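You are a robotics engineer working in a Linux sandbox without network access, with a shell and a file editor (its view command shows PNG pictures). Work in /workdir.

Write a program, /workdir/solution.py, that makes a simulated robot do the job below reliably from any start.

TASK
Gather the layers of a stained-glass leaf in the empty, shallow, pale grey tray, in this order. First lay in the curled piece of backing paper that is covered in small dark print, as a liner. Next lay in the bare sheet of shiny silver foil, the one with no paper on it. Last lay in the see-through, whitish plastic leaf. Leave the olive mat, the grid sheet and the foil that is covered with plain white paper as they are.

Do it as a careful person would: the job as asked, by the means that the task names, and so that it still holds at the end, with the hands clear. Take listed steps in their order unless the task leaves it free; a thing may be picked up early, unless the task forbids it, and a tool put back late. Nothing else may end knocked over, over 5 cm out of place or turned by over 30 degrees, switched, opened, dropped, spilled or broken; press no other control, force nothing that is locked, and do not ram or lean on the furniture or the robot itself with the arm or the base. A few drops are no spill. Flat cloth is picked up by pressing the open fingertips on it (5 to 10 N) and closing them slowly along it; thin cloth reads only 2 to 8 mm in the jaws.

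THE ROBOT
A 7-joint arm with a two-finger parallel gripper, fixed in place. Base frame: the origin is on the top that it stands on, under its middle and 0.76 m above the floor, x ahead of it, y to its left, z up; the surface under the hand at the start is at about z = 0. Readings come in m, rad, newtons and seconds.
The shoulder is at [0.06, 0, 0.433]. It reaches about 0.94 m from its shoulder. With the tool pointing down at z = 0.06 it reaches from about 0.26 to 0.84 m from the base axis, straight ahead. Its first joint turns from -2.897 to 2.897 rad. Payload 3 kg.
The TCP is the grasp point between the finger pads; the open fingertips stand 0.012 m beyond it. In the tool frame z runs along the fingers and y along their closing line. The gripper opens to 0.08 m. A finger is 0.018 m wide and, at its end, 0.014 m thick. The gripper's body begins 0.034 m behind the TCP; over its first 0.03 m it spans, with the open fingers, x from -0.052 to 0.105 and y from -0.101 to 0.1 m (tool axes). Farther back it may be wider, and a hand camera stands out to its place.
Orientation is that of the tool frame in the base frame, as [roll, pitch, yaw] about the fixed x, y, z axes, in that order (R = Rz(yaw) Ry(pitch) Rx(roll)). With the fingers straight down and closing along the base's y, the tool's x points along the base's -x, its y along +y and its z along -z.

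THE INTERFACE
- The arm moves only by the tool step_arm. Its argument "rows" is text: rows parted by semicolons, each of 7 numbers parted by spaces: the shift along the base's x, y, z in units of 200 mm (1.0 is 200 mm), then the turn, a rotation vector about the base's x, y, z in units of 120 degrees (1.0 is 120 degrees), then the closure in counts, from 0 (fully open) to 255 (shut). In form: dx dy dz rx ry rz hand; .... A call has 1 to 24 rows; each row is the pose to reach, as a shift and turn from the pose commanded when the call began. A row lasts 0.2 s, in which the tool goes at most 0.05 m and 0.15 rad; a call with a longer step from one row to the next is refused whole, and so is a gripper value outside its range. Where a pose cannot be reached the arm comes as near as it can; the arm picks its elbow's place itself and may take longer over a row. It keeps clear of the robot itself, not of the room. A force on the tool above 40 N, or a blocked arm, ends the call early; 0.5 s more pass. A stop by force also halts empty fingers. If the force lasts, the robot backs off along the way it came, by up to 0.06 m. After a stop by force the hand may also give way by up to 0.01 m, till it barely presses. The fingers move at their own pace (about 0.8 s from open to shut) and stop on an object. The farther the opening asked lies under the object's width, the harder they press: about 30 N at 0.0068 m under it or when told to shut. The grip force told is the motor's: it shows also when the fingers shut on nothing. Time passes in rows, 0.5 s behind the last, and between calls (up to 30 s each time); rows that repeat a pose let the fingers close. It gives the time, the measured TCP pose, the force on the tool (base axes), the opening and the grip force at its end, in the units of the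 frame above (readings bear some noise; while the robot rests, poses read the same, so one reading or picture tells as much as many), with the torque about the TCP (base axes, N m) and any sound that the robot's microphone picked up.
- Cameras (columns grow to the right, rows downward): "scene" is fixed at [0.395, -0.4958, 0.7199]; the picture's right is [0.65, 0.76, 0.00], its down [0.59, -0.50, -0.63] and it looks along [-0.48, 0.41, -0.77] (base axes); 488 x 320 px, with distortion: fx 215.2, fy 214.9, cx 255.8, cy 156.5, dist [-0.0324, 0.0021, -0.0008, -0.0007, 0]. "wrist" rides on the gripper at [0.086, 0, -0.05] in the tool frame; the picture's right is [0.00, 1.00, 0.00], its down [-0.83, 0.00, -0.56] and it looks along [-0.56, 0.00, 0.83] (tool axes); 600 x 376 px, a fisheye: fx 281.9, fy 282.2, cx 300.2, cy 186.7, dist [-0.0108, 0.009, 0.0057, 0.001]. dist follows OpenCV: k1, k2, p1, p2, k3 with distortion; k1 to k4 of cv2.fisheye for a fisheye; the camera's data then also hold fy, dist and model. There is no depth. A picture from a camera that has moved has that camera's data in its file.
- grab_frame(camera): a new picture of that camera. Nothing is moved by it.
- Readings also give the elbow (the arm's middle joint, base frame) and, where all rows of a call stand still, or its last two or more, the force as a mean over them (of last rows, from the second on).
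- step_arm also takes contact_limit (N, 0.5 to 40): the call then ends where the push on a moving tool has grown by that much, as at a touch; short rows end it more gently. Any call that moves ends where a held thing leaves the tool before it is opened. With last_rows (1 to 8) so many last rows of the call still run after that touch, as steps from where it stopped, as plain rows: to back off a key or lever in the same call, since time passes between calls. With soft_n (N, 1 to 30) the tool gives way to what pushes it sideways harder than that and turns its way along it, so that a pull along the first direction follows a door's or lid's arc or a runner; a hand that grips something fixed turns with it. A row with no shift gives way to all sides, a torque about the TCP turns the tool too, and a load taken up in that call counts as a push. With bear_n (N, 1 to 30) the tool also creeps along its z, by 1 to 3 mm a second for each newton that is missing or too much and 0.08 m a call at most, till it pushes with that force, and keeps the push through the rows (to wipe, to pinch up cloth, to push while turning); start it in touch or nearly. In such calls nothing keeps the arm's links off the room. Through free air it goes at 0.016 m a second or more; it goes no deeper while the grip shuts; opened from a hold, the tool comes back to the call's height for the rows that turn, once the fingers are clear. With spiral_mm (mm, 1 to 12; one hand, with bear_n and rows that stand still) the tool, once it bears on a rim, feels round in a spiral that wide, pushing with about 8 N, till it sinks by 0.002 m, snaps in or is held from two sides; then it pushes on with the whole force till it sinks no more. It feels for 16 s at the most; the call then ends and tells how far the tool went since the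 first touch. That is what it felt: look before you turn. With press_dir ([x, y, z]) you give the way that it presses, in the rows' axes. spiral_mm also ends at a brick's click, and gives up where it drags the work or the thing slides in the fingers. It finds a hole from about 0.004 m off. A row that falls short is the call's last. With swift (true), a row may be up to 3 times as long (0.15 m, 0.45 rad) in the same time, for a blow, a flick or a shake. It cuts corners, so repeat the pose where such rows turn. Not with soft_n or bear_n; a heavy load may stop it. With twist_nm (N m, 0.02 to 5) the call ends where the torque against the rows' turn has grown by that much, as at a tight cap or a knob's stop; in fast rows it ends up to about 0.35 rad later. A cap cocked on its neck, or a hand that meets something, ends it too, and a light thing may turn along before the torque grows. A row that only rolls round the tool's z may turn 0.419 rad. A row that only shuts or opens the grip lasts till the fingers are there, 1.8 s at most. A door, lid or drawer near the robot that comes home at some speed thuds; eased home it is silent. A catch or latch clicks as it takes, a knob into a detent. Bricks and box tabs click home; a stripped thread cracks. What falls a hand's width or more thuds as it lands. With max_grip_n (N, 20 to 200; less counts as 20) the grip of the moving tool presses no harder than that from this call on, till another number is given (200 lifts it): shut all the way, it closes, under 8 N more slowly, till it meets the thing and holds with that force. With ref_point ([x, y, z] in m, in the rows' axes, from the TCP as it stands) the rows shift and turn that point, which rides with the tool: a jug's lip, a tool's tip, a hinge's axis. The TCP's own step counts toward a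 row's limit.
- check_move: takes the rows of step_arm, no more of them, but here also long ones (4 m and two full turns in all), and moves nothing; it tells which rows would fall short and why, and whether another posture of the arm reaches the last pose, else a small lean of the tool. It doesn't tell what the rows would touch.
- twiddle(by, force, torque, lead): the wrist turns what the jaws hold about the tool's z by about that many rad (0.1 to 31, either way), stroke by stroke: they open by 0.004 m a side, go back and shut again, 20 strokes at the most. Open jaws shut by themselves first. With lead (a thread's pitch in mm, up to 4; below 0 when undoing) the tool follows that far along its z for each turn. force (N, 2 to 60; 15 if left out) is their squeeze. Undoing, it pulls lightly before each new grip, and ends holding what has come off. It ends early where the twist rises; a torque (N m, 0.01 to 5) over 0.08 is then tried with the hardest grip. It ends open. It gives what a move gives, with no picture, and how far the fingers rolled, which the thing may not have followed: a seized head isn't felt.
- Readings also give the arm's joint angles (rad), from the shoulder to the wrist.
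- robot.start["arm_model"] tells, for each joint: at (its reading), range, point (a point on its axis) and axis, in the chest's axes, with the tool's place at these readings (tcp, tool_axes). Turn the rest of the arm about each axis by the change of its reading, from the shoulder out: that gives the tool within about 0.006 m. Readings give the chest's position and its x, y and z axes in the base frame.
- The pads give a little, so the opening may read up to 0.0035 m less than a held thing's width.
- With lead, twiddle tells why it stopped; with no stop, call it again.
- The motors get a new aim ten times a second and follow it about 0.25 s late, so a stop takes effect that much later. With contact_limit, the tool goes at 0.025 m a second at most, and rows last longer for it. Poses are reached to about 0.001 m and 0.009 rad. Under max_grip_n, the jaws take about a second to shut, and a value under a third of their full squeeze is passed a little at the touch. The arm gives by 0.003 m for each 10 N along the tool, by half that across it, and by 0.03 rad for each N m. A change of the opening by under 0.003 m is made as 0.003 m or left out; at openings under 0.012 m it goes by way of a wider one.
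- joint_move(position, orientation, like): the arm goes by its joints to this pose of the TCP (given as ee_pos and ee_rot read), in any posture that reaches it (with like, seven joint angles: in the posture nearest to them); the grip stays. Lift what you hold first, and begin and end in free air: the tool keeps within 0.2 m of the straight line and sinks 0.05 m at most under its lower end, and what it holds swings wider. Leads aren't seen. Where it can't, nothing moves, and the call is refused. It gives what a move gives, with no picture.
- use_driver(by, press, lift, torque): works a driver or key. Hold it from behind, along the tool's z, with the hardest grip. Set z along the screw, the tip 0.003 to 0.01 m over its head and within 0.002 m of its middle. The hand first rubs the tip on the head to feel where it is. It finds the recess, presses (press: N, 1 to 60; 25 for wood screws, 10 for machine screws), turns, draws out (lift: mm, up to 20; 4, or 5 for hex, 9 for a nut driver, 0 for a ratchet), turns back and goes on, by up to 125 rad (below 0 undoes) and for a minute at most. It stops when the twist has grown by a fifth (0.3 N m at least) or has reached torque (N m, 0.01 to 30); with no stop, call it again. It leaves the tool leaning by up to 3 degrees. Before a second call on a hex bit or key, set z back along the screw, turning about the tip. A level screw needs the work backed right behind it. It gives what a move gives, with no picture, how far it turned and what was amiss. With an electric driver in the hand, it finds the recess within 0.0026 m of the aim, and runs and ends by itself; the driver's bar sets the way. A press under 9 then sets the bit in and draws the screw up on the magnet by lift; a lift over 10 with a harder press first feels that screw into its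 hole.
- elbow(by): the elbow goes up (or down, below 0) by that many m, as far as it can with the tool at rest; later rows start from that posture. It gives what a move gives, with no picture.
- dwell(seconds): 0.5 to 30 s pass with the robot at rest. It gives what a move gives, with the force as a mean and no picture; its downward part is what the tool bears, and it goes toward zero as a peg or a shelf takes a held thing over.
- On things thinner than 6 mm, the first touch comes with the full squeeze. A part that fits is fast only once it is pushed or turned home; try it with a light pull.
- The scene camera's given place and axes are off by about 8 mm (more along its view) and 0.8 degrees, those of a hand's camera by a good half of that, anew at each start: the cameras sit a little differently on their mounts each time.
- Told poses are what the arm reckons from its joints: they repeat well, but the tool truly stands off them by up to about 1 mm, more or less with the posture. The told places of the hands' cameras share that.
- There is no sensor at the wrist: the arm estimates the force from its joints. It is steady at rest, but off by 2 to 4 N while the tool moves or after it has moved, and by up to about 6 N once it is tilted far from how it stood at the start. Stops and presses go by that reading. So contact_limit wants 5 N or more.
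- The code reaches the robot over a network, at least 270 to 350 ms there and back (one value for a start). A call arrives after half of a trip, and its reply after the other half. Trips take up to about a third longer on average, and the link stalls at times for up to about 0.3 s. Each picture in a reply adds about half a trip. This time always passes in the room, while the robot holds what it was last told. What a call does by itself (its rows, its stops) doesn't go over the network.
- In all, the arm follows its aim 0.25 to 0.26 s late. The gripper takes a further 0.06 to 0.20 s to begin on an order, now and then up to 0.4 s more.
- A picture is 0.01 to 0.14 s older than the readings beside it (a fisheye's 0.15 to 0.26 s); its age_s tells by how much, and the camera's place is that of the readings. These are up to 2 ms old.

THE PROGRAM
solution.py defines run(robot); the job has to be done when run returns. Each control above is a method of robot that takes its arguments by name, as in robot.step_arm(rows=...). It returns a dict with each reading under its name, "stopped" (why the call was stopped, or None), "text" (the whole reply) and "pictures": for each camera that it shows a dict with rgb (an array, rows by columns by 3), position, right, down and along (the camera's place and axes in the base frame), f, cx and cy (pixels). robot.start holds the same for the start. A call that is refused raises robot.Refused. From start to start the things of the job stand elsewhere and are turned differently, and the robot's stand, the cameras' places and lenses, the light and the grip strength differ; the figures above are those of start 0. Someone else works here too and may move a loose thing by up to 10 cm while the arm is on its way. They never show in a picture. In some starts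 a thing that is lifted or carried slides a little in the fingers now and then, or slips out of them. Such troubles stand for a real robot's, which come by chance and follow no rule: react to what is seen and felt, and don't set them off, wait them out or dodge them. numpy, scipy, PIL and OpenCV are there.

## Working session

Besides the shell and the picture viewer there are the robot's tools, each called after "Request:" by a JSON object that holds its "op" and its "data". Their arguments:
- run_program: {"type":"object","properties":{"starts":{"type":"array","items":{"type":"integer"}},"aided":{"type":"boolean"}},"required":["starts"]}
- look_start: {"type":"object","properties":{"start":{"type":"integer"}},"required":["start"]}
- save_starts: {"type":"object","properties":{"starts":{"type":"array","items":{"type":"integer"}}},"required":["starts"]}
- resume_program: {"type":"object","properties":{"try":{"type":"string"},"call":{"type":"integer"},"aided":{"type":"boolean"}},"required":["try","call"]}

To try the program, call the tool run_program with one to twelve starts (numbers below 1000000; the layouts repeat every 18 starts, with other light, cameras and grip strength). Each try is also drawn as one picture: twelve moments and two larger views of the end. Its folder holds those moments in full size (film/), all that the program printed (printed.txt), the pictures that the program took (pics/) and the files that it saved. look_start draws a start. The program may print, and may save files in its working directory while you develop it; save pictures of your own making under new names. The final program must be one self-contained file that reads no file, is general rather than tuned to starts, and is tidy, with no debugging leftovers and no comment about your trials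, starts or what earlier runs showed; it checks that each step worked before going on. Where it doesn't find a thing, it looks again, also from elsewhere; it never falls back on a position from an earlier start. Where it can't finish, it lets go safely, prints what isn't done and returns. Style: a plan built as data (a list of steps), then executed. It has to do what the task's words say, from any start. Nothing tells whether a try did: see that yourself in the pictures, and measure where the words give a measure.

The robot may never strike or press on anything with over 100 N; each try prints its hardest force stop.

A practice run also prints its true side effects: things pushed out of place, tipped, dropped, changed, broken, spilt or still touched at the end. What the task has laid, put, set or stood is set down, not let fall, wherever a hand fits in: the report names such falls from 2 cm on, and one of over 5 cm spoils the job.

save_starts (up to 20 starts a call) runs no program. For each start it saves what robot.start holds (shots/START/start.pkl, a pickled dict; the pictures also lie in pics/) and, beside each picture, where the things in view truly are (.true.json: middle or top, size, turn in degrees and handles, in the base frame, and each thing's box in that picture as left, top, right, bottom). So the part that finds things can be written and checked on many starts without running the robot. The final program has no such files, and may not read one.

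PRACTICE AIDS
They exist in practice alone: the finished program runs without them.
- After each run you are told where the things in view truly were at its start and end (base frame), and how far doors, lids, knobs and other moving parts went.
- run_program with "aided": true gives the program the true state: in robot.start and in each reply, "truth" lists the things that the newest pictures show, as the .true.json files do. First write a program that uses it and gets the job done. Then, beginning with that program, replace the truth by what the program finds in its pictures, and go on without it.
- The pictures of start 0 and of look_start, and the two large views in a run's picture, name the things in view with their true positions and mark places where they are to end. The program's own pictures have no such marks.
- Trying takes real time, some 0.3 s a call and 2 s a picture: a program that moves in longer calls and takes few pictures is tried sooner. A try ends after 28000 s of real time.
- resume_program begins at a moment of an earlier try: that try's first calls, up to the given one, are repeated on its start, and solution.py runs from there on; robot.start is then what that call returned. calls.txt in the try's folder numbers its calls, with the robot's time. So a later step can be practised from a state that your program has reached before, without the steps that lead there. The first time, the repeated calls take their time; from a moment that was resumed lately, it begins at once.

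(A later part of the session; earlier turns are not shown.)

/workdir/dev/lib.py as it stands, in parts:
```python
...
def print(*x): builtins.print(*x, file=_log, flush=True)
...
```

```bash
cd /workdir; for s in 2 15 4 14 17 13; do echo "== $s"; cat runs/009_start$s/log.txt | sed 's/, /,/g; s/  */ /g'; done
```

```text
== 2
-- 90 0.008 0.058 8 0 0.028
above z19.7 roll+4 Fz-0.0 Fy+0.0 Tx+0.00 w58.1 g0.2 | d-0,-10 top0 z[0,0,0,0] 
press z12.9 roll-4 Fz7.9 Fy+0.3 Tx+0.37 w57.8 g0.0 | d+1,-10 top0 z[0,0,0,0] 
close z12.5 roll-11 Fz7.2 Fy-1.5 Tx+0.56 w53.1 g1.4 | d+1,-8 top5 z[1,2,0,3] 
close z12.5 roll-11 Fz7.0 Fy-0.4 Tx+0.55 w46.5 g1.7 | d-0,-6 top12 z[2,2,0,8] 
close z12.7 roll-9 Fz6.8 Fy-1.3 Tx+0.47 w41.9 g0.9 | d+1,-4 top15 z[2,2,0,12] 
close z12.8 roll-6 Fz6.0 Fy-0.8 Tx+0.43 w37.3 g2.2 | d-0,-4 top17 z[2,3,0,14] 
close z13.0 roll-9 Fz3.9 Fy+0.5 Tx+0.39 w31.7 g1.9 | d+1,-3 top20 z[2,4,0,19] 
close z13.4 roll-6 Fz4.8 Fy-0.0 Tx+0.40 w27.4 g2.1 | d+0,-3 top21 z[2,6,0,20] 
up z19.4 roll+1 Fz-0.2 Fy-0.0 Tx+0.16 w27.1 g1.0 | d-0,-4 top27 z[9,12,0,25] 
lift z49.9 roll+1 Fz-0.9 Fy+0.5 Tx+0.27 w27.1 g0.5 | d-0,-5 top56 z[39,40,24,54] 
after z59.7 roll+1 Fz-0.2 Fy+0.5 Tx+0.27 w78.5 g0.2 | d+1,-21 top3 z[0,1,1,0] 
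-- 90 -0.008 0.058 8 0 0.028
above z20.0 roll+1 Fz-0.0 Fy+0.0 Tx+0.00 w58.4 g0.1 | d-0,+5 top3 z[0,1,1,0] 
press z12.8 roll+4 Fz6.7 Fy-0.4 Tx+0.04 w58.4 g0.1 | d+0,+6 top1 z[0,1,1,0] 
close z12.9 roll-1 Fz5.9 Fy+0.6 Tx-0.00 w54.5 g0.1 | d+1,+4 top1 z[0,1,1,0] 
close z12.8 roll+7 Fz4.3 Fy-1.8 Tx-0.19 w47.5 g2.2 | d+1,+3 top10 z[0,6,3,3] 
close z13.0 roll+2 Fz4.8 Fy-0.3 Tx-0.37 w41.3 g1.1 | d+1,+0 top13 z[0,9,3,4] 
close z12.9 roll+6 Fz4.9 Fy-0.3 Tx-0.31 w37.0 g1.3 | d+1,-0 top16 z[0,12,3,4] 
close z13.1 roll+4 Fz4.7 Fy-0.7 Tx-0.13 w31.4 g1.6 | d+1,-0 top19 z[0,13,3,6] 
close z13.2 roll+4 Fz4.4 Fy-0.1 Tx-0.09 w27.1 g1.7 | d+1,-0 top20 z[0,14,3,6] 
up z21.5 roll+2 Fz-1.3 Fy+0.6 Tx+0.12 w26.7 g0.7 | d+1,+1 top29 z[0,21,11,18] 
lift z51.6 roll+0 Fz-0.3 Fy+0.2 Tx+0.02 w26.7 g0.8 | d+0,+1 top59 z[28,51,42,48] 
after z59.6 roll+0 Fz-1.1 Fy-0.6 Tx+0.08 w77.9 g0.0 | d-2,+8 top4 z[1,1,0,1] 
== 15
-- 90 0.008 0.058 14 0 0.028
above z20.2 roll-2 Fz-0.0 Fy+0.0 Tx+0.00 w58.0 g0.1 | d-0,-10 top0 z[0,0,0,0] 
press z13.3 roll-13 Fz13.8 Fy+1.9 Tx+0.52 w57.8 g0.1 | d-0,-10 top0 z[0,0,0,0] 
close z13.3 roll-13 Fz13.0 Fy+0.0 Tx+0.49 w53.0 g0.7 | d+0,-8 top5 z[1,2,0,3] 
close z13.2 roll-13 Fz12.8 Fy+1.7 Tx+0.57 w47.7 g0.1 | d+0,-6 top11 z[1,2,0,7] 
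close z13.3 roll-14 Fz11.3 Fy-2.8 Tx+0.37 w41.5 g1.7 | d+1,-5 top15 z[1,2,0,11] 
close z15.4 roll-18 Fz2.1 Fy-0.8 Tx+0.11 w39.4 g0.7 | d+1,-5 top18 z[4,7,0,16] the force on the tool 
close z13.5 roll-19 Fz3.8 Fy-1.4 Tx+0.08 w31.5 g1.7 | d+1,-3 top20 z[2,4,0,18] 
close z13.7 roll-13 Fz4.8 Fy-1.8 Tx+0.08 w26.3 g1.8 | d+1,-2 top22 z[2,5,0,21] 
up z23.1 roll-13 Fz1.0 Fy-0.6 Tx+0.08 w26.4 g0.8 | d+1,-4 top31 z[12,17,1,28] 
lift z53.4 roll-13 Fz-0.4 Fy+0.0 Tx+0.06 w26.3 g0.4 | d-0,-4 top61 z[43,46,30,58] 
after z58.0 roll-12 Fz-0.9 Fy+1.6 Tx+0.29 w77.7 g0.1 | d+1,-16 top5 z[0,2,1,0] 
-- 90 -0.008 0.058 14 0 0.028
above z17.0 roll+6 Fz-0.0 Fy+0.0 Tx+0.00 w57.8 g0.0 | d-0,+7 top5 z[0,2,1,0] 
press z13.2 roll+13 Fz14.2 Fy-2.2 Tx-0.41 w57.3 g0.0 | d-0,+7 top2 z[0,1,1,0] 
close z13.3 roll+14 Fz11.2 Fy+0.4 Tx-0.30 w52.8 g0.1 | d+0,+5 top2 z[0,1,1,0] 
close z13.1 roll+14 Fz30.3 Fy+0.2 Tx-1.13 w46.6 g1.7 | d-0,+3 top11 z[0,10,3,1] 
close z13.4 roll+18 Fz3.0 Fy-1.1 Tx-0.25 w43.5 g0.9 | d-1,+2 top14 z[0,14,2,2] the force on the tool 
close z13.6 roll+20 Fz3.7 Fy-0.8 Tx-0.26 w38.2 g1.2 | d-0,+2 top17 z[0,16,3,3] 
close z14.0 roll+18 Fz4.0 Fy-0.1 Tx-0.24 w31.2 g1.7 | d-1,+0 top21 z[0,20,3,4] 
close z14.0 roll+20 Fz4.4 Fy+0.3 Tx-0.26 w26.2 g1.8 | d-1,+1 top22 z[0,20,3,5] 
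up z23.0 roll+12 Fz0.5 Fy+0.0 Tx-0.13 w26.8 g1.2 | d-1,+2 top30 z[0,29,13,16] 
lift z53.0 roll+12 Fz1.2 Fy-1.3 Tx-0.19 w26.7 g0.3 | d-1,+2 top60 z[28,58,43,46] 
after z59.9 roll+13 Fz0.4 Fy+0.0 Tx-0.11 w78.2 g0.1 | d+1,+7 top3 z[1,1,1,0] 
== 4
-- 90 -0.008 0.058 8 0.5 0.028
above z19.7 roll+6 Fz-0.0 Fy+0.0 Tx+0.00 w58.0 g0.1 | d-0,+6 top0 z[0,0,0,0] 
press z12.9 roll+11 Fz6.9 Fy+0.3 Tx-0.11 w58.0 g0.1 | d+1,+7 top0 z[0,0,0,0] 
close z12.8 roll+16 Fz4.7 Fy+1.0 Tx+0.06 w53.2 g0.4 | d+1,+5 top3 z[0,2,1,1] 
close z12.7 roll+14 Fz3.8 Fy+1.6 Tx+0.15 w47.9 g0.6 | d+1,+3 top10 z[0,9,2,2] 
close z13.2 roll+15 Fz4.9 Fy+0.5 Tx+0.13 w43.4 g0.8 | d+1,+1 top12 z[0,11,2,3] 
close z13.3 roll+15 Fz5.1 Fy-0.0 Tx+0.10 w38.4 g0.4 | d+1,-0 top16 z[0,13,2,4] 
close z13.4 roll+15 Fz3.3 Fy+0.2 Tx+0.07 w33.0 g0.8 | d+1,-0 top18 z[0,15,2,4] 
close z13.5 roll+15 Fz4.0 Fy+2.0 Tx+0.22 w26.3 g2.0 | d-0,-1 top20 z[0,17,3,6] 
up z21.3 roll+7 Fz-2.7 Fy+1.5 Tx+0.33 w26.6 g0.7 | d-0,+2 top28 z[0,24,11,15] 
lift z51.3 roll+7 Fz-1.6 Fy+0.8 Tx+0.11 w26.3 g0.5 | d+1,+3 top56 z[24,54,41,40] 
after z59.9 roll+7 Fz-2.6 Fy+1.2 Tx+0.16 w77.6 g0.1 | d+3,+12 top5 z[1,2,0,3] 
-- 90 0.008 0.058 8 -0.5 0.028
above z19.5 roll-12 Fz-0.0 Fy+0.0 Tx+0.00 w57.7 g0.1 | d-1,-10 top5 z[1,2,0,3] 
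press z12.9 roll-15 Fz7.8 Fy-1.0 Tx-0.07 w57.7 g0.1 | d-1,-9 top2 z[2,0,0,1] 
close z12.9 roll-15 Fz7.0 Fy+0.5 Tx+0.04 w53.5 g2.0 | d-0,-7 top3 z[2,2,0,1] 
close z13.0 roll-14 Fz0.2 Fy-0.9 Tx-0.03 w48.2 g0.2 | d+0,-6 top12 z[4,2,0,8] 
close z13.0 roll-16 Fz2.6 Fy-1.2 Tx-0.02 w44.2 g0.4 | d-0,-5 top14 z[3,2,0,11] the force on the tool 
close z13.7 roll-16 Fz0.7 Fy-1.9 Tx-0.16 w36.4 g0.9 | d+0,-4 top19 z[4,4,0,17] 
close z13.6 roll-14 Fz2.0 Fy-1.8 Tx-0.07 w31.6 g1.8 | d-0,-3 top21 z[4,3,0,20] 
close z13.6 roll-17 Fz1.4 Fy-1.5 Tx+0.00 w26.3 g1.6 | d-0,-3 top22 z[4,4,0,21] 
up z23.3 roll-17 Fz-0.7 Fy-1.6 Tx-0.17 w26.6 g0.5 | d-0,-3 top32 z[14,16,2,29] 
lift z52.3 roll-17 Fz-2.2 Fy-0.7 Tx-0.14 w26.3 g0.3 | d-1,-3 top61 z[44,45,31,58] 
after z59.8 roll-17 Fz-0.4 Fy-0.9 Tx-0.21 w77.8 g0.0 | d-4,-12 top4 z[1,1,0,2] 
== 14
-- 90 -0.008 0.058 8 -0.5 0.028
above z20.4 roll-9 Fz-0.0 Fy+0.0 Tx+0.00 w58.0 g0.0 | d+0,+7 top0 z[0,0,0,0] 
STOP stopped in row 1: the force on the tool passed its limit at 40 N (the readings are from after the stop); the commanded pose is now the measured one
press z13.3 roll+2 Fz21.8 Fy+0.3 Tx-0.90 w58.2 g0.9 | d+1,+11 top0 z[0,0,0,0] 
close z13.1 roll+9 Fz1.9 Fy-0.7 Tx-0.17 w58.0 g0.0 | d+2,+15 top0 z[0,0,0,0] the force on the tool 
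close z13.3 roll+8 Fz-1.3 Fy-0.1 Tx-0.06 w48.0 g0.1 | d+2,+11 top0 z[0,0,0,0] 
close z13.3 roll+8 Fz-1.5 Fy-0.2 Tx-0.06 w43.1 g0.0 | d+2,+10 top0 z[0,0,0,0] 
close z13.3 roll+8 Fz-1.3 Fy-0.2 Tx-0.07 w38.1 g0.0 | d+2,+15 top0 z[0,0,0,0] 
close z13.3 roll+8 Fz-1.4 Fy-0.3 Tx-0.07 w33.2 g0.5 | d+2,+15 top0 z[0,0,0,0] 
close z13.3 roll+8 Fz-1.5 Fy-0.1 Tx-0.06 w28.1 g0.1 | d+2,+22 top0 z[0,0,0,0] 
up z23.2 roll+8 Fz-2.0 Fy-0.1 Tx+0.03 w28.1 g0.0 | d+2,+21 top0 z[0,0,0,0] 
lift z52.7 roll+6 Fz-1.4 Fy-0.4 Tx+0.05 w28.1 g0.0 | d+2,+21 top0 z[0,0,0,0] 
after z59.5 roll+6 Fz-1.9 Fy-1.4 Tx-0.12 w78.3 g0.1 | d+1,+20 top0 z[0,0,0,0] 
-- 90 0.008 0.058 8 0.5 0.028
above z20.0 roll+7 Fz-0.0 Fy+0.0 Tx+0.00 w58.2 g0.1 | d+0,-10 top0 z[0,0,0,0] 
STOP stopped in row 1: the force on the tool passed its limit at 40 N (the readings are from after the stop); the commanded pose is now the measured one
press z13.8 roll-4 Fz0.3 Fy-0.9 Tx-0.01 w58.2 g0.1 | d+3,-16 top0 z[0,0,0,0] the force on the tool 
close z13.3 roll-6 Fz-0.1 Fy-1.2 Tx-0.07 w53.2 g0.1 | d+2,-14 top0 z[0,0,0,0] 
close z13.4 roll-6 Fz-0.2 Fy-1.2 Tx-0.09 w48.2 g0.1 | d+3,-12 top0 z[0,0,0,0] 
close z13.4 roll-6 Fz-0.3 Fy-1.0 Tx-0.08 w43.3 g0.0 | d+3,-13 top0 z[0,0,0,0] 
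close z13.4 roll-6 Fz-0.3 Fy-1.1 Tx-0.09 w38.4 g0.0 | d+3,-20 top0 z[0,0,0,0] 
close z13.4 roll-6 Fz-0.2 Fy-1.4 Tx-0.10 w33.5 g0.3 | d+3,-18 top0 z[0,0,0,0] 
close z13.5 roll-6 Fz-0.3 Fy-1.2 Tx-0.10 w27.4 g0.0 | d+3,-25 top0 z[0,0,0,0] 
up z23.2 roll-6 Fz-2.2 Fy-2.6 Tx-0.18 w27.4 g0.1 | d+3,-25 top0 z[0,0,0,0] 
lift z53.6 roll-7 Fz-2.0 Fy-1.7 Tx-0.23 w27.4 g0.1 | d+3,-25 top0 z[0,0,0,0] 
after z59.5 roll-8 Fz-1.5 Fy-0.9 Tx-0.05 w78.5 g0.1 | d+2,-25 top0 z[0,0,0,0] 
== 17
-- 90 0 0.048 8 0 0.028
above z20.0 roll+0 Fz-0.0 Fy+0.0 Tx+0.00 w48.0 g0.0 | d-0,-2 top0 z[0,0,0,0] 
press z13.3 roll-1 Fz15.4 Fy+1.1 Tx+0.01 w48.0 g0.0 | d+0,-3 top0 z[0,0,0,0] 
close z13.4 roll-2 Fz10.9 Fy+0.2 Tx-0.07 w41.0 g0.6 | d-0,-5 top0 z[0,0,0,0] 
close z13.7 roll-2 Fz-0.1 Fy+0.1 Tx-0.05 w36.8 g0.1 | d-1,-5 top0 z[0,0,0,0] the force on the tool 
close z13.4 roll-2 Fz0.1 Fy+0.8 Tx+0.08 w31.7 g0.1 | d-2,-6 top0 z[0,0,0,0] 
close z13.4 roll-2 Fz0.1 Fy+0.8 Tx+0.09 w26.6 g0.0 | d-2,-8 top0 z[0,0,0,0] 
up z23.3 roll-2 Fz-0.6 Fy+0.9 Tx+0.08 w26.6 g0.1 | d-2,-8 top0 z[0,0,0,0] 
lift z53.4 roll-2 Fz0.5 Fy+1.4 Tx+0.07 w26.6 g0.0 | d-2,-8 top0 z[0,0,0,0] 
after z59.6 roll-2 Fz-1.2 Fy+0.8 Tx+0.08 w77.8 g0.1 | d-3,-9 top0 z[0,0,0,0] 
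-- 90 0 0.048 24 0 0.028
above z19.6 roll-1 Fz-0.0 Fy+0.0 Tx+0.00 w47.7 g0.0 | d-1,-2 top0 z[0,0,0,0] 
STOP stopped in row 1: the force on the tool passed its limit at 40 N (the readings are from after the stop); the commanded pose is now the measured one
STOP stopped in row 1: the force on the tool passed its limit at 40 N (the readings are from after the stop); the commanded pose is now the measured one
press z14.0 roll+0 Fz0.4 Fy-0.1 Tx-0.01 w47.7 g0.0 | d+3,-1 top0 z[0,0,0,0] the force on the tool 
close z13.4 roll-1 Fz0.3 Fy+0.7 Tx-0.01 w41.9 g0.2 | d+4,-1 top0 z[0,0,0,0] 
close z13.5 roll-1 Fz0.2 Fy+0.6 Tx-0.01 w36.8 g0.0 | d+4,-1 top0 z[0,0,0,0] 
close z13.5 roll-1 Fz0.2 Fy+0.6 Tx-0.01 w31.7 g0.1 | d+4,-1 top0 z[0,0,0,0] 
close z13.5 roll-1 Fz0.2 Fy+0.6 Tx-0.01 w26.9 g0.1 | d+4,-1 top0 z[0,0,0,0] 
up z23.9 roll-1 Fz0.3 Fy+0.2 Tx-0.02 w26.9 g0.0 | d+4,-0 top0 z[0,0,0,0] 
lift z53.6 roll-1 Fz0.3 Fy+0.9 Tx+0.08 w26.9 g0.0 | d+4,-1 top0 z[0,0,0,0] 
after z59.0 roll-1 Fz-0.7 Fy+0.4 Tx+0.15 w77.8 g0.0 | d+3,-1 top0 z[0,0,0,0] 
== 13
-- 30 0 0.052 8 0 0.028
above z20.2 roll-2 Fz-0.0 Fy+0.0 Tx+0.00 w51.8 g0.1 | d-2,-1 top0 z[0,0,0,0] 
STOP stopped in row 1: the force on the tool passed its limit at 40 N (the readings are from after the stop); the commanded pose is now the measured one
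press z13.4 roll+0 Fz32.5 Fy-6.5 Tx+0.28 w51.8 g0.1 | d-1,-2 top0 z[0,0,0,0] 
close z13.7 roll-2 Fz0.2 Fy-0.6 Tx-0.13 w47.0 g0.1 | d-0,-5 top0 z[0,0,0,0] 
close z13.7 roll-2 Fz-0.1 Fy-0.4 Tx-0.12 w41.9 g0.3 | d-1,-8 top0 z[0,0,0,0] 
close z13.7 roll-2 Fz-0.1 Fy-0.6 Tx-0.13 w37.1 g0.0 | d-1,-10 top0 z[0,0,0,0] 
close z13.7 roll-2 Fz-0.2 Fy-0.5 Tx-0.11 w32.0 g0.1 | d-0,-14 top0 z[0,0,0,0] 
up z23.4 roll+1 Fz-1.9 Fy-0.4 Tx-0.10 w32.0 g0.0 | d-0,-14 top0 z[0,0,0,0] 
lift z53.4 roll+1 Fz-1.3 Fy+0.1 Tx-0.04 w32.0 g0.1 | d+0,-14 top0 z[0,0,0,0] 
after z62.2 roll+1 Fz-1.8 Fy-0.9 Tx-0.18 w78.1 g0.0 | d-1,-13 top0 z[0,0,0,0] 
-- 30 0.008 0.062 8 0 0.028
above z22.3 roll+1 Fz-0.0 Fy+0.0 Tx+0.00 w62.1 g0.0 | d-1,-9 top0 z[0,0,0,0] 
press z17.1 roll+1 Fz0.8 Fy-0.1 Tx-0.05 w62.1 g0.1 | d-1,-10 top0 z[0,0,0,0] 
close z16.9 roll+1 Fz1.1 Fy-0.4 Tx-0.09 w57.0 g0.1 | d-1,-10 top0 z[0,0,0,0] 
close z16.9 roll-2 Fz1.2 Fy-0.3 Tx-0.09 w51.8 g0.1 | d-1,-10 top0 z[0,0,0,0] 
close z16.8 roll-2 Fz1.2 Fy-0.4 Tx-0.09 w47.0 g0.1 | d-1,-10 top0 z[0,0,0,0] 
close z16.8 roll-2 Fz1.1 Fy-0.4 Tx-0.09 w41.9 g0.0 | d-1,-10 top0 z[0,0,0,0] 
close z16.7 roll-2 Fz1.1 Fy-0.4 Tx-0.09 w37.1 g0.0 | d-1,-10 top0 z[0,0,0,0] 
close z16.7 roll-2 Fz1.2 Fy-0.4 Tx-0.09 w32.0 g0.1 | d-1,-10 top0 z[0,0,0,0] 
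up z27.1 roll+1 Fz-0.9 Fy+0.4 Tx+0.02 w32.0 g0.1 | d-1,-10 top0 z[0,0,0,0] 
lift z57.4 roll+1 Fz-0.3 Fy+0.0 Tx-0.07 w32.0 g0.1 | d-1,-10 top0 z[0,0,0,0] 
after z60.6 roll-1 Fz0.1 Fy+1.0 Tx+0.02 w78.1 g0.1 | d-2,-10 top0 z[0,0,0,0] 
```

```bash
cd /workdir; ls; ls runs | tail -30; cat dev/lib.py; cat dev/e6.py; cat dev/geo.py; cat dev/mk.sh dev/mont.py
```

```text
dev
pics
runs
shots
solution.py
start0
006_start10
006_start15
006_start2
006_start6
006_start7
006_start9
007_start10
007_start15
007_start2
007_start6
007_start7
007_start9
008_start0
008_start10
008_start14
008_start15
008_start2
008_start3
008_start4
008_start5
008_start6
008_start7
008_start8
008_start9
009_start13
009_start14
009_start15
009_start17
009_start2
009_start4
import numpy as np, cv2, pickle
from scipy.spatial.transform import Rotation as Rot

DOWN = np.diag([-1.0, 1.0, -1.0])
def Rz(a): return Rot.from_euler('z', a).as_matrix()
def tool(yaw_deg, pitch_deg=0.0, roll_deg=0.0):
    """pitch>0: fingers point back toward the camera side (camera looks more steeply down)."""
    return Rz(np.radians(yaw_deg)) @ Rot.from_euler('y', np.radians(pitch_deg)).as_matrix() @ Rot.from_euler('x', np.radians(roll_deg)).as_matrix() @ DOWN
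def counts(w): return int(round(np.clip(255*(1-w/0.08),0,255)))

class Arm:
    def __init__(s, robot):
        s.r = robot; s.last = robot.start
        s.p = np.array(robot.start['ee_pos'], float)
        s.R = Rot.from_euler('xyz', robot.start['ee_rot']).as_matrix()
        s.g = counts(robot.start['gripper_width']) if robot.start['gripper_force']<5 else 255
        s.n = 0; s.truth = {}; s.shots=[]
        s.note(robot.start)
    def note(s, rep):
        if 'ee_pos' in rep: s.last = rep
        for t in rep.get('truth', []) or []:
            s.truth[t['name']] = t
    def sync(s):
        s.p = np.array(s.last['ee_pos'], float)
        s.R = Rot.from_euler('xyz', s.last['ee_rot']).as_matrix()
    def send(s, poses, **kw):
        rows = []
        for p, R, g in poses:
            d = (np.asarray(p) - s.p)/0.2
            rv = Rot.from_matrix(R @ s.R.T).as_rotvec()/np.radians(120)
            rows.append(' '.join(f'{v:.5f}' for v in (*d, *rv)) + f' {int(g)}')
        rep = s.r.step_arm(rows='; '.join(rows), **kw)
        s.note(rep)
        s.p, s.R, s.g = np.array(poses[-1][0], float), poses[-1][1], poses[-1][2]
        if rep['stopped'] or 'bear_n' in kw: s.sync()
        return rep
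    def move(s, p=None, R=None, g=None, step=0.04, turn=0.13, **kw):
        p = s.p if p is None else np.array(p, float); R = s.R if R is None else R; g = s.g if g is None else g
        rv = Rot.from_matrix(R @ s.R.T).as_rotvec()
        n = int(max(1, np.ceil(np.linalg.norm(p-s.p)/step), np.ceil(np.linalg.norm(rv)/turn)))
        poses = [(s.p+(p-s.p)*k/n, Rot.from_rotvec(rv*k/n).as_matrix() @ s.R, g) for k in range(1, n+1)]
        for i in range(0, n, 20):
            rep = s.send(poses[i:i+20], **kw)
            if rep['stopped']: print('STOP', rep['stopped']); break
        return rep
    def show(s, tag=''):
        r = s.last
        print(tag, 't', r['clock'], 'pos', r['ee_pos'], 'cmd', np.round(s.p,4), 'rot', r['ee_rot'], 'F', r['wrist_force'], 'w', r['gripper_width'], r['gripper_force'], 'stop', r['stopped'])
    def snap(s, tag, cam='wrist'):
        rep = s.r.grab_frame(camera=cam); s.note(rep)
        pic = rep['pictures'][cam]
        s.n += 1
        name = f'x{s.n:02d}_{tag}'
        cv2.imwrite(name+'.png', pic['rgb'][..., ::-1])
        pickle.dump({'pic': pic, 'truth': rep.get('truth'), 'ee_pos': s.last.get('ee_pos'), 'ee_rot': s.last.get('ee_rot')}, open(name+'.pkl', 'wb'))
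        return pic
    def tell(s, *names):
        for n, t in s.truth.items():
            if any(k in n for k in names): print('   ', n, {k: v for k, v in t.items() if k in ('centre','top_z','own_corners','lies_open')})

def pinch(a, xy, yaw, w=0.04, force=7, n=12, tag='', wend=0.0):
    a.move([xy[0], xy[1], 0.06], tool(yaw), counts(w)); 
    a.move([xy[0], xy[1], 0.02], tool(yaw)); a.show('above')
    a.send([([xy[0], xy[1], 0.02-0.002*k], a.R, a.g) for k in range(1, 8)], contact_limit=5); a.show('touch')
    a.send([(a.p, a.R, a.g)]*6, bear_n=force); a.show('bear')
    a.snap(tag+'_down')
    gs = np.linspace(a.g, counts(wend), n+1)[1:]
    a.send([(a.p, a.R, g) for g in gs]+[(a.p, a.R, gs[-1])]*3, bear_n=force); a.show('closed')
    a.snap(tag+'_closed')

STARTS = {0:(-0.1004,0.5205),1:(-0.0952,0.4974),2:(0.1371,0.3925),3:(0.1588,0.5306),4:(0.3351,0.3506),5:(0.0254,0.5507),6:(0.3103,0.3194),7:(0.3865,0.2931),8:(0.1122,0.5327),9:(0.399,0.2758),10:(0.5679,0.3588),11:(0.0798,0.5001),12:(-0.1882,0.4951),13:(0.372,0.3657),14:(0.3419,0.3642),15:(-0.012,0.4499),16:(0.4849,0.268),17:(0.3184,0.3075)}
def which(robot):
    p = robot.start['ee_pos']
    return min(STARTS, key=lambda k: np.hypot(STARTS[k][0]-p[0], STARTS[k][1]-p[1]))
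def brief(a, key):
    for n, t in a.truth.items():
        if key in n: return f"c{t['centre']} top {t.get('top_z')} open {t.get('lies_open')} z{[c[2] for c in t.get('own_corners',[])]}"
def line(a, tag, key=None):
    r = a.last
    print(f"{tag:10s} t{r['clock']:.0f} p{r['ee_pos']} F{r['wrist_force']} w{r['gripper_width']} g{r['gripper_force']}", (r['stopped'] or '')[:50], brief(a, key) if key else '')
def press(a, xy, R, w, force, z0=0.02):
    a.move([xy[0], xy[1], z0+0.03], R, counts(w))
    a.move([xy[0], xy[1], z0], R)
    a.send([([xy[0], xy[1], z0-0.002*k], a.R, a.g) for k in range(1, 9)], contact_limit=5); line(a,'touch')
    zt = a.p[2]
    a.move(a.p-[0,0,force*0.0003]); line(a,'press')
    return zt
def close(a, ws, key, tag, per=0.004):
    for w in ws:
        n = int(np.ceil(abs(counts(w)-a.g)/255*0.08/per))
        gs = np.linspace(a.g, counts(w), n+1)[1:]
        a.send([(a.p, a.R, g) for g in gs]+[(a.p, a.R, gs[-1])])
        a.snap(f'{tag}_{int(w*1000)}'); line(a, f'{tag}_{int(w*1000)}', key)
def lift(a, key, tag):
    a.move(a.p+[0,0,0.015], step=0.005); a.move(a.p+[0,0,0.045], step=0.02); a.snap(tag+'_lift'); line(a, 'lift', key)

import builtins
_log = open('log.txt', 'w')
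def print(*x): builtins.print(*x, file=_log, flush=True)
def grip(a, w, per=0.004, hold=1, **kw):
    for _ in range(4):
        n = max(1, int(np.ceil(abs(counts(w)-a.g)/255*0.08/per)))
        gs = np.linspace(a.g, counts(w), n+1)[1:]
        p, R = a.p.copy(), a.R
        rep = a.send([(p, R, g) for g in gs]+[(p, R, gs[-1])]*hold, **kw)
        if not rep['stopped']: return rep
        line(a, 'gripstop'); a.g = counts(rep['gripper_width']); a.move(p)
def look(a, tag, key):
    a.snap(tag); line(a, tag, key)

def press(a, xy, R, w, force, z0=0.02):
    a.move([xy[0], xy[1], z0+0.03], R, counts(w))
    a.move([xy[0], xy[1], z0], R, step=0.015)
    f0 = a.last['wrist_force'][2]
    a.send([([xy[0], xy[1], z0-0.002*k], a.R, a.g) for k in range(1, 9)], contact_limit=5); line(a,'touch')
    for _ in range(3):
        err = force-(a.last['wrist_force'][2]-f0)
        if abs(err) < 1.2: break
        a.move(a.p-[0,0,err*0.0003]); line(a,'press')
    a.f0 = f0
def centre(a, key):
    return np.array([t for n,t in a.truth.items() if key in n][0]['centre'][:2])

def fine(a, tag, key):
    r = a.last; R = Rot.from_euler('xyz', r['ee_rot']).as_matrix()
    T = R.T @ (np.array(r['ft_torque'])-a.t0); F = R.T @ (np.array(r['wrist_force'])-a.F0)
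    t = [t for n,t in a.truth.items() if key in n][0]
    d = R.T @ (np.array(t['centre'])-r['ee_pos'])
    print(f"{tag:6s} z{r['ee_pos'][2]*1e3:.1f} roll{R[2,1]*1e3:+.0f} Fz{-F[2]:.1f} Fy{F[1]:+.1f} Tx{T[0]:+.2f} w{r['gripper_width']*1e3:.1f} g{r['gripper_force']} | d{d[0]*1e3:+.0f},{d[1]*1e3:+.0f} top{t['top_z']*1e3:.0f} z{[round(c[2]*1e3) for c in t['own_corners']]}", (r['stopped'] or '')[17:40])
def press2(a, xy, R, w, force, key, z0=0.02):
    a.move([xy[0], xy[1], z0+0.02], R, counts(w))
    a.move([xy[0], xy[1], z0], R, step=0.01)
    a.F0 = np.array(a.last['wrist_force']); a.t0 = np.array(a.last['ft_torque']); fine(a,'above',key)
    a.send([([xy[0], xy[1], z0-0.002*k], a.R, a.g) for k in range(1, 9)], contact_limit=5); a.R = R
    for _ in range(3):
        err = force-(a.last['wrist_force'][2]-a.F0[2])
        if abs(err) < 1.5: break
        a.move(a.p-[0,0,err*0.0003])
    fine(a,'press',key)
# yaw, offset along tool y, w0, force, roll(deg), w1
V = {2:[(90,.008,.058,8,0,.028),(90,-.008,.058,8,0,.028)], 15:[(90,.008,.058,14,0,.028),(90,-.008,.058,14,0,.028)],
     4:[(90,-.008,.058,8,.5,.028),(90,.008,.058,8,-.5,.028)], 14:[(90,-.008,.058,8,-.5,.028),(90,.008,.058,8,.5,.028)],
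     17:[(90,0,.048,8,0,.028),(90,0,.048,24,0,.028)], 13:[(30,0,.052,8,0,.028),(30,0.008,.062,8,0,.028)]}
def run(robot):
    a = Arm(robot); k = which(robot)
    for yaw,off,w0,F,roll,w1 in V[k]:
        print('--', yaw,off,w0,F,roll,w1)
        c = centre(a,'acetate')-[0.002,0]+off*tool(yaw)[:2,1]
        a.move([c[0],c[1],max(a.p[2],0.08) if a.p[2]<0.2 else 0.2], tool(yaw))
        press2(a, c, tool(yaw,0,roll), w0, F, 'acetate')
        for w in np.arange(w0-0.005, w1-0.001, -0.005):
            p, R = a.p, a.R
            a.send([(a.p,a.R,counts(w))]*2); fine(a,'close','acetate')
        a.snap('closed')
        a.move(a.p+[0,0,0.01], step=0.003); fine(a,'up','acetate'); a.move(a.p+[0,0,0.03], step=0.015); fine(a,'lift','acetate'); a.snap('lift')
        a.move([c[0],c[1],0.022], step=0.01); grip(a, 0.078, per=0.006); a.move([c[0],c[1],0.06]); fine(a,'after','acetate')
import numpy as np, cv2, pickle
def project(pic, P):
    d = np.asarray(P, float) - pic['position']
    x, y, z = d @ pic['right'], d @ pic['down'], d @ pic['along']
    k = pic['dist']
    if pic['model'] == 'fisheye':
        r = np.hypot(x, y) + 1e-12; th = np.arctan2(r, z); t2 = th*th
        s = th*(1+t2*(k[0]+t2*(k[1]+t2*(k[2]+t2*k[3]))))/r
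        return pic['cx']+pic['f']*x*s, pic['cy']+pic['fy']*y*s, th < 1.05
    x, y = x/z, y/z; r2 = x*x+y*y; q = 1+r2*(k[0]+r2*(k[1]+r2*k[4]))
    return pic['cx']+pic['f']*(x*q+2*k[2]*x*y+k[3]*(r2+2*x*x)), pic['cy']+pic['fy']*(y*q+k[2]*(r2+2*y*y)+2*k[3]*x*y), z > 0
def ortho(pic, x0, x1, y0, y1, res, z=0.0):
    X, Y = np.meshgrid(np.arange(x0, x1, res), np.arange(y1, y0, -res))
    u, v, ok = project(pic, np.dstack([X, Y, np.full_like(X, z)]))
    im = cv2.remap(pic['rgb'], u.astype('f'), v.astype('f'), cv2.INTER_CUBIC)
    im[~ok] = 0
    return im
#!/bin/bash
cd /workdir; cat dev/lib.py "$@" > solution.py
import sys,cv2,numpy as np,glob
out=sys.argv[1]; cols=int(sys.argv[2]); sc=float(sys.argv[3]); fs=sys.argv[4:]
ims=[]
for f in fs:
    im=cv2.imread(f); 
    if im.shape[:2]!=(376,600): im=cv2.resize(im,(600,376),interpolation=cv2.INTER_CUBIC)
    im=cv2.resize(im,None,fx=sc,fy=sc,interpolation=cv2.INTER_CUBIC if sc>1 else cv2.INTER_AREA)
    cv2.putText(im,f.split('/')[-1][:-4],(5,15),0,0.5,(0,255,255),1); ims.append(im)
while len(ims)%cols: ims.append(np.zeros_like(ims[0]))
cv2.imwrite(out,np.vstack([np.hstack(ims[i:i+cols]) for i in range(0,len(ims),cols)]))
```

View /workdir/start0/pics/000_scene.png

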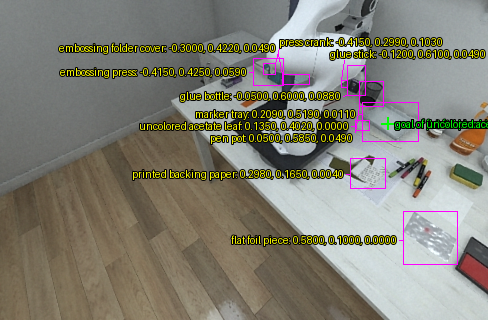

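View /workdir/start0/pics/000_wrist.png

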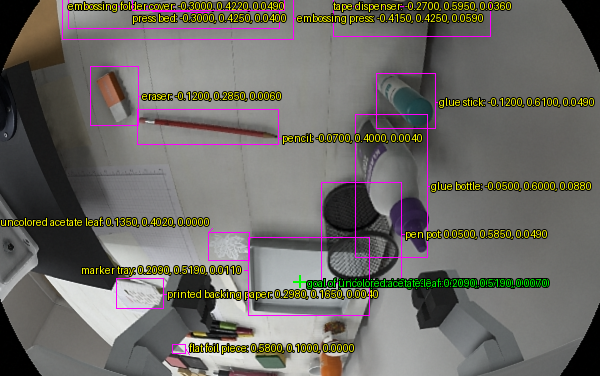

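```bash
cd /workdir; python3 - <<'E'
import json,glob
for k in range(18):
    T={}
    for f in glob.glob(f'shots/{k}/pics/*.true.json'):
        d=json.load(open(f))
        L=d if isinstance(d,list) else d.get('things',d)
        for t in L: T[t['name']]=t
    if k==0:
        for n in T:
            if any(s in n for s in ['tray','paper','foil','leaf']): print(T[n])
    t=T.get('marker tray')
    print(k, t and {a:t[a] for a in t if a in('centre','middle','turn','size','yaw','turn_deg')})
E
ls runs/003_start7; ls runs/009_start2; cat runs/009_start2/printed.txt | head -30
```

```text
{'name': 'printed backing paper', 'centre': [0.298, 0.165, 0.004], 'corners': [[0.356, 0.213, 0.0], [0.256, 0.211, 0.009], [0.258, 0.117, 0.009], [0.357, 0.119, 0.001]], 'top_z': 0.011, 'own_corners': [[0.289, 0.118, 0.01], [0.357, 0.119, 0.001], [0.356, 0.213, 0.0], [0.287, 0.212, 0.01]], 'lies_open': 0.77, 'box': [350, 158, 385, 188]}
{'name': 'marker tray', 'centre': [0.209, 0.519, 0.011], 'size': [0.19, 0.18, 0.022], 'yaw': 175.0, 'tilt': 0, 'foot_top_z': [0.0, 0.022], 'box': [362, 102, 418, 141]}
{'name': 'flat foil piece', 'centre': [0.58, 0.1, 0.0], 'corners': [[0.646, 0.155, 0.0], [0.507, 0.145, 0.0], [0.514, 0.045, 0.0], [0.653, 0.055, 0.0]], 'top_z': 0.0, 'own_corners': [[0.514, 0.045, 0.0], [0.653, 0.055, 0.0], [0.646, 0.155, 0.0], [0.507, 0.145, 0.0]], 'lies_open': 1.0, 'box': [403, 211, 457, 264]}
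{'name': 'uncolored acetate leaf', 'centre': [0.135, 0.402, 0.0], 'corners': [[0.141, 0.437, 0.0], [0.101, 0.401, 0.0], [0.13, 0.367, 0.0], [0.164, 0.386, 0.0]], 'top_z': 0.0, 'own_corners': [[0.101, 0.393, 0.0], [0.145, 0.367, 0.0], [0.164, 0.41, 0.0], [0.127, 0.436, 0.0]], 'lies_open': 1.0, 'box': [355, 120, 369, 130]}
0 {'centre': [0.209, 0.519, 0.011], 'size': [0.19, 0.18, 0.022], 'yaw': 175.0}
1 {'centre': [0.2, 0.505, 0.011], 'size': [0.19, 0.18, 0.022], 'yaw': 94.0}
2 {'centre': [0.224, 0.564, 0.011], 'size': [0.19, 0.18, 0.022], 'yaw': -170.0}
3 {'centre': [0.207, 0.527, 0.011], 'size': [0.19, 0.18, 0.022], 'yaw': -175.0}
4 {'centre': [0.195, 0.565, 0.011], 'size': [0.19, 0.18, 0.022], 'yaw': 175.0}
5 {'centre': [0.219, 0.528, 0.011], 'size': [0.19, 0.18, 0.022], 'yaw': 170.0}
6 {'centre': [0.232, 0.519, 0.011], 'size': [0.19, 0.18, 0.022], 'yaw': 9.0}
7 {'centre': [0.205, 0.537, 0.011], 'size': [0.19, 0.18, 0.022], 'yaw': 1.0}
8 {'centre': [0.204, 0.536, 0.011], 'size': [0.19, 0.18, 0.022], 'yaw': 96.0}
9 {'centre': [0.237, 0.525, 0.011], 'size': [0.19, 0.18, 0.022], 'yaw': 166.0}
10 {'centre': [0.243, 0.528, 0.011], 'size': [0.19, 0.18, 0.022], 'yaw': -88.0}
11 {'centre': [0.225, 0.525, 0.011], 'size': [0.19, 0.18, 0.022], 'yaw': 102.0}
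12 {'centre': [0.236, 0.533, 0.011], 'size': [0.19, 0.18, 0.022], 'yaw': -91.0}
13 {'centre': [0.215, 0.506, 0.011], 'size': [0.19, 0.18, 0.022], 'yaw': 80.0}
14 {'centre': [0.237, 0.502, 0.011], 'size': [0.19, 0.18, 0.022], 'yaw': -101.0}
15 {'centre': [0.214, 0.562, 0.011], 'size': [0.19, 0.18, 0.022], 'yaw': -85.0}
16 {'centre': [0.184, 0.495, 0.011], 'size': [0.19, 0.18, 0.022], 'yaw': 83.0}
17 {'centre': [0.243, 0.524, 0.011], 'size': [0.19, 0.18, 0.022], 'yaw': -89.0}
calls.txt
film
film.png
pics
printed.txt
solution.py
x01_paper_hi.pkl
x01_paper_hi.png
x02_paper_lo.pkl
x02_paper_lo.png
x03_paper_90.pkl
x03_paper_90.png
x04_paper_90lo.pkl
x04_paper_90lo.png
x05_paper_180.pkl
x05_paper_180.png
x06_foil_hi.pkl
x06_foil_hi.png
x07_foil_lo.pkl
x07_foil_lo.png
x08_leaf_hi.pkl
x08_leaf_hi.png
x09_leaf_lo.pkl
x09_leaf_lo.png
x10_tray.pkl
x10_tray.png
x11_scene.pkl
x11_scene.png
calls.txt
film
film.png
log.txt
pics
printed.txt
solution.py
x01_closed.pkl
x01_closed.png
x02_lift.pkl
x02_lift.png
x03_closed.pkl
x03_closed.png
x04_lift.pkl
x04_lift.png
```

```bash
cd /workdir; python3 dev/mont.py /tmp/m.png 3 0.9 runs/003_start7/x0[1-9]*.png runs/003_start7/x1*.png; cat dev/e4.py | head -60; ls dev
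```

```text
def run(robot):
    a = Arm(robot); k = which(robot)
    if k in (7, 9):
        a.move([0.58,0.1,0.12], tool(4))
        press(a, (0.58,0.1), tool(4), 0.066, 8); grip(a, 0 if k==7 else 0.010); line(a,'closed'); lift(a, 'flat foil', 'foil')
        a.move([0.58,-0.02,0.08]); a.move([0.58,0.1,0.08]); look(a,'carried','flat foil')
        a.move([0.58,0.1,0.018], step=0.01); grip(a, 0.066); look(a,'opened','flat foil'); lift(a,'flat foil','after')
        press(a, (0.58,0.1), tool(4), 0.02, 5); grip(a, 0.07); look(a,'smoothed','flat foil'); lift(a,'flat foil','after2')
    if k in (2, 15):
        a.move([0.135,0.402,0.15], tool(90))
        press(a, (0.135,0.402), tool(90), 0.046, 16); grip(a, 0 if k==2 else 0.018); line(a,'closed'); lift(a, 'acetate', 'leaf')
        a.move([0.135,0.33,0.08]); a.move([0.135,0.402,0.08]); look(a,'carried','acetate')
        a.move([0.135,0.402,0.022], step=0.01); grip(a, 0.066); look(a,'opened','acetate'); lift(a,'acetate','after')
        robot.dwell(seconds=3); look(a,'later','acetate')
    if k in (6, 10):
        a.move([0.33,0.17,0.15], tool(45)); a.move([0.28,0.165,0.10], tool(90))
        a.move([0.275,0.135,0.05], g=counts(0.055)); a.move([0.275,0.135,0.019], step=0.01); grip(a, 0 if k==6 else 0.008); line(a,'closed')
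        lift(a, 'printed', 'paper')
        c = np.array({6:(0.232,0.519),10:(0.243,0.528)}[k])
        a.move([0.275,0.135,0.13]); a.move([0.26,0.35,0.13], tool(135)); a.move([c[0]+0.02,c[1]-0.04,0.13], tool(180)); look(a,'over','printed')
        a.move([c[0]+0.02,c[1]-0.04,0.06], step=0.015); look(a,'low','printed')
        a.move([c[0]+0.02,c[1]-0.04,0.023], step=0.01); look(a,'down','printed'); grip(a, 0.055); look(a,'opened','printed'); lift(a,'printed','after')
e1.py
e2.py
e3.py
e4.py
e5.py
e6.py
geo.py
lib.py
mk.sh
mont.py
```

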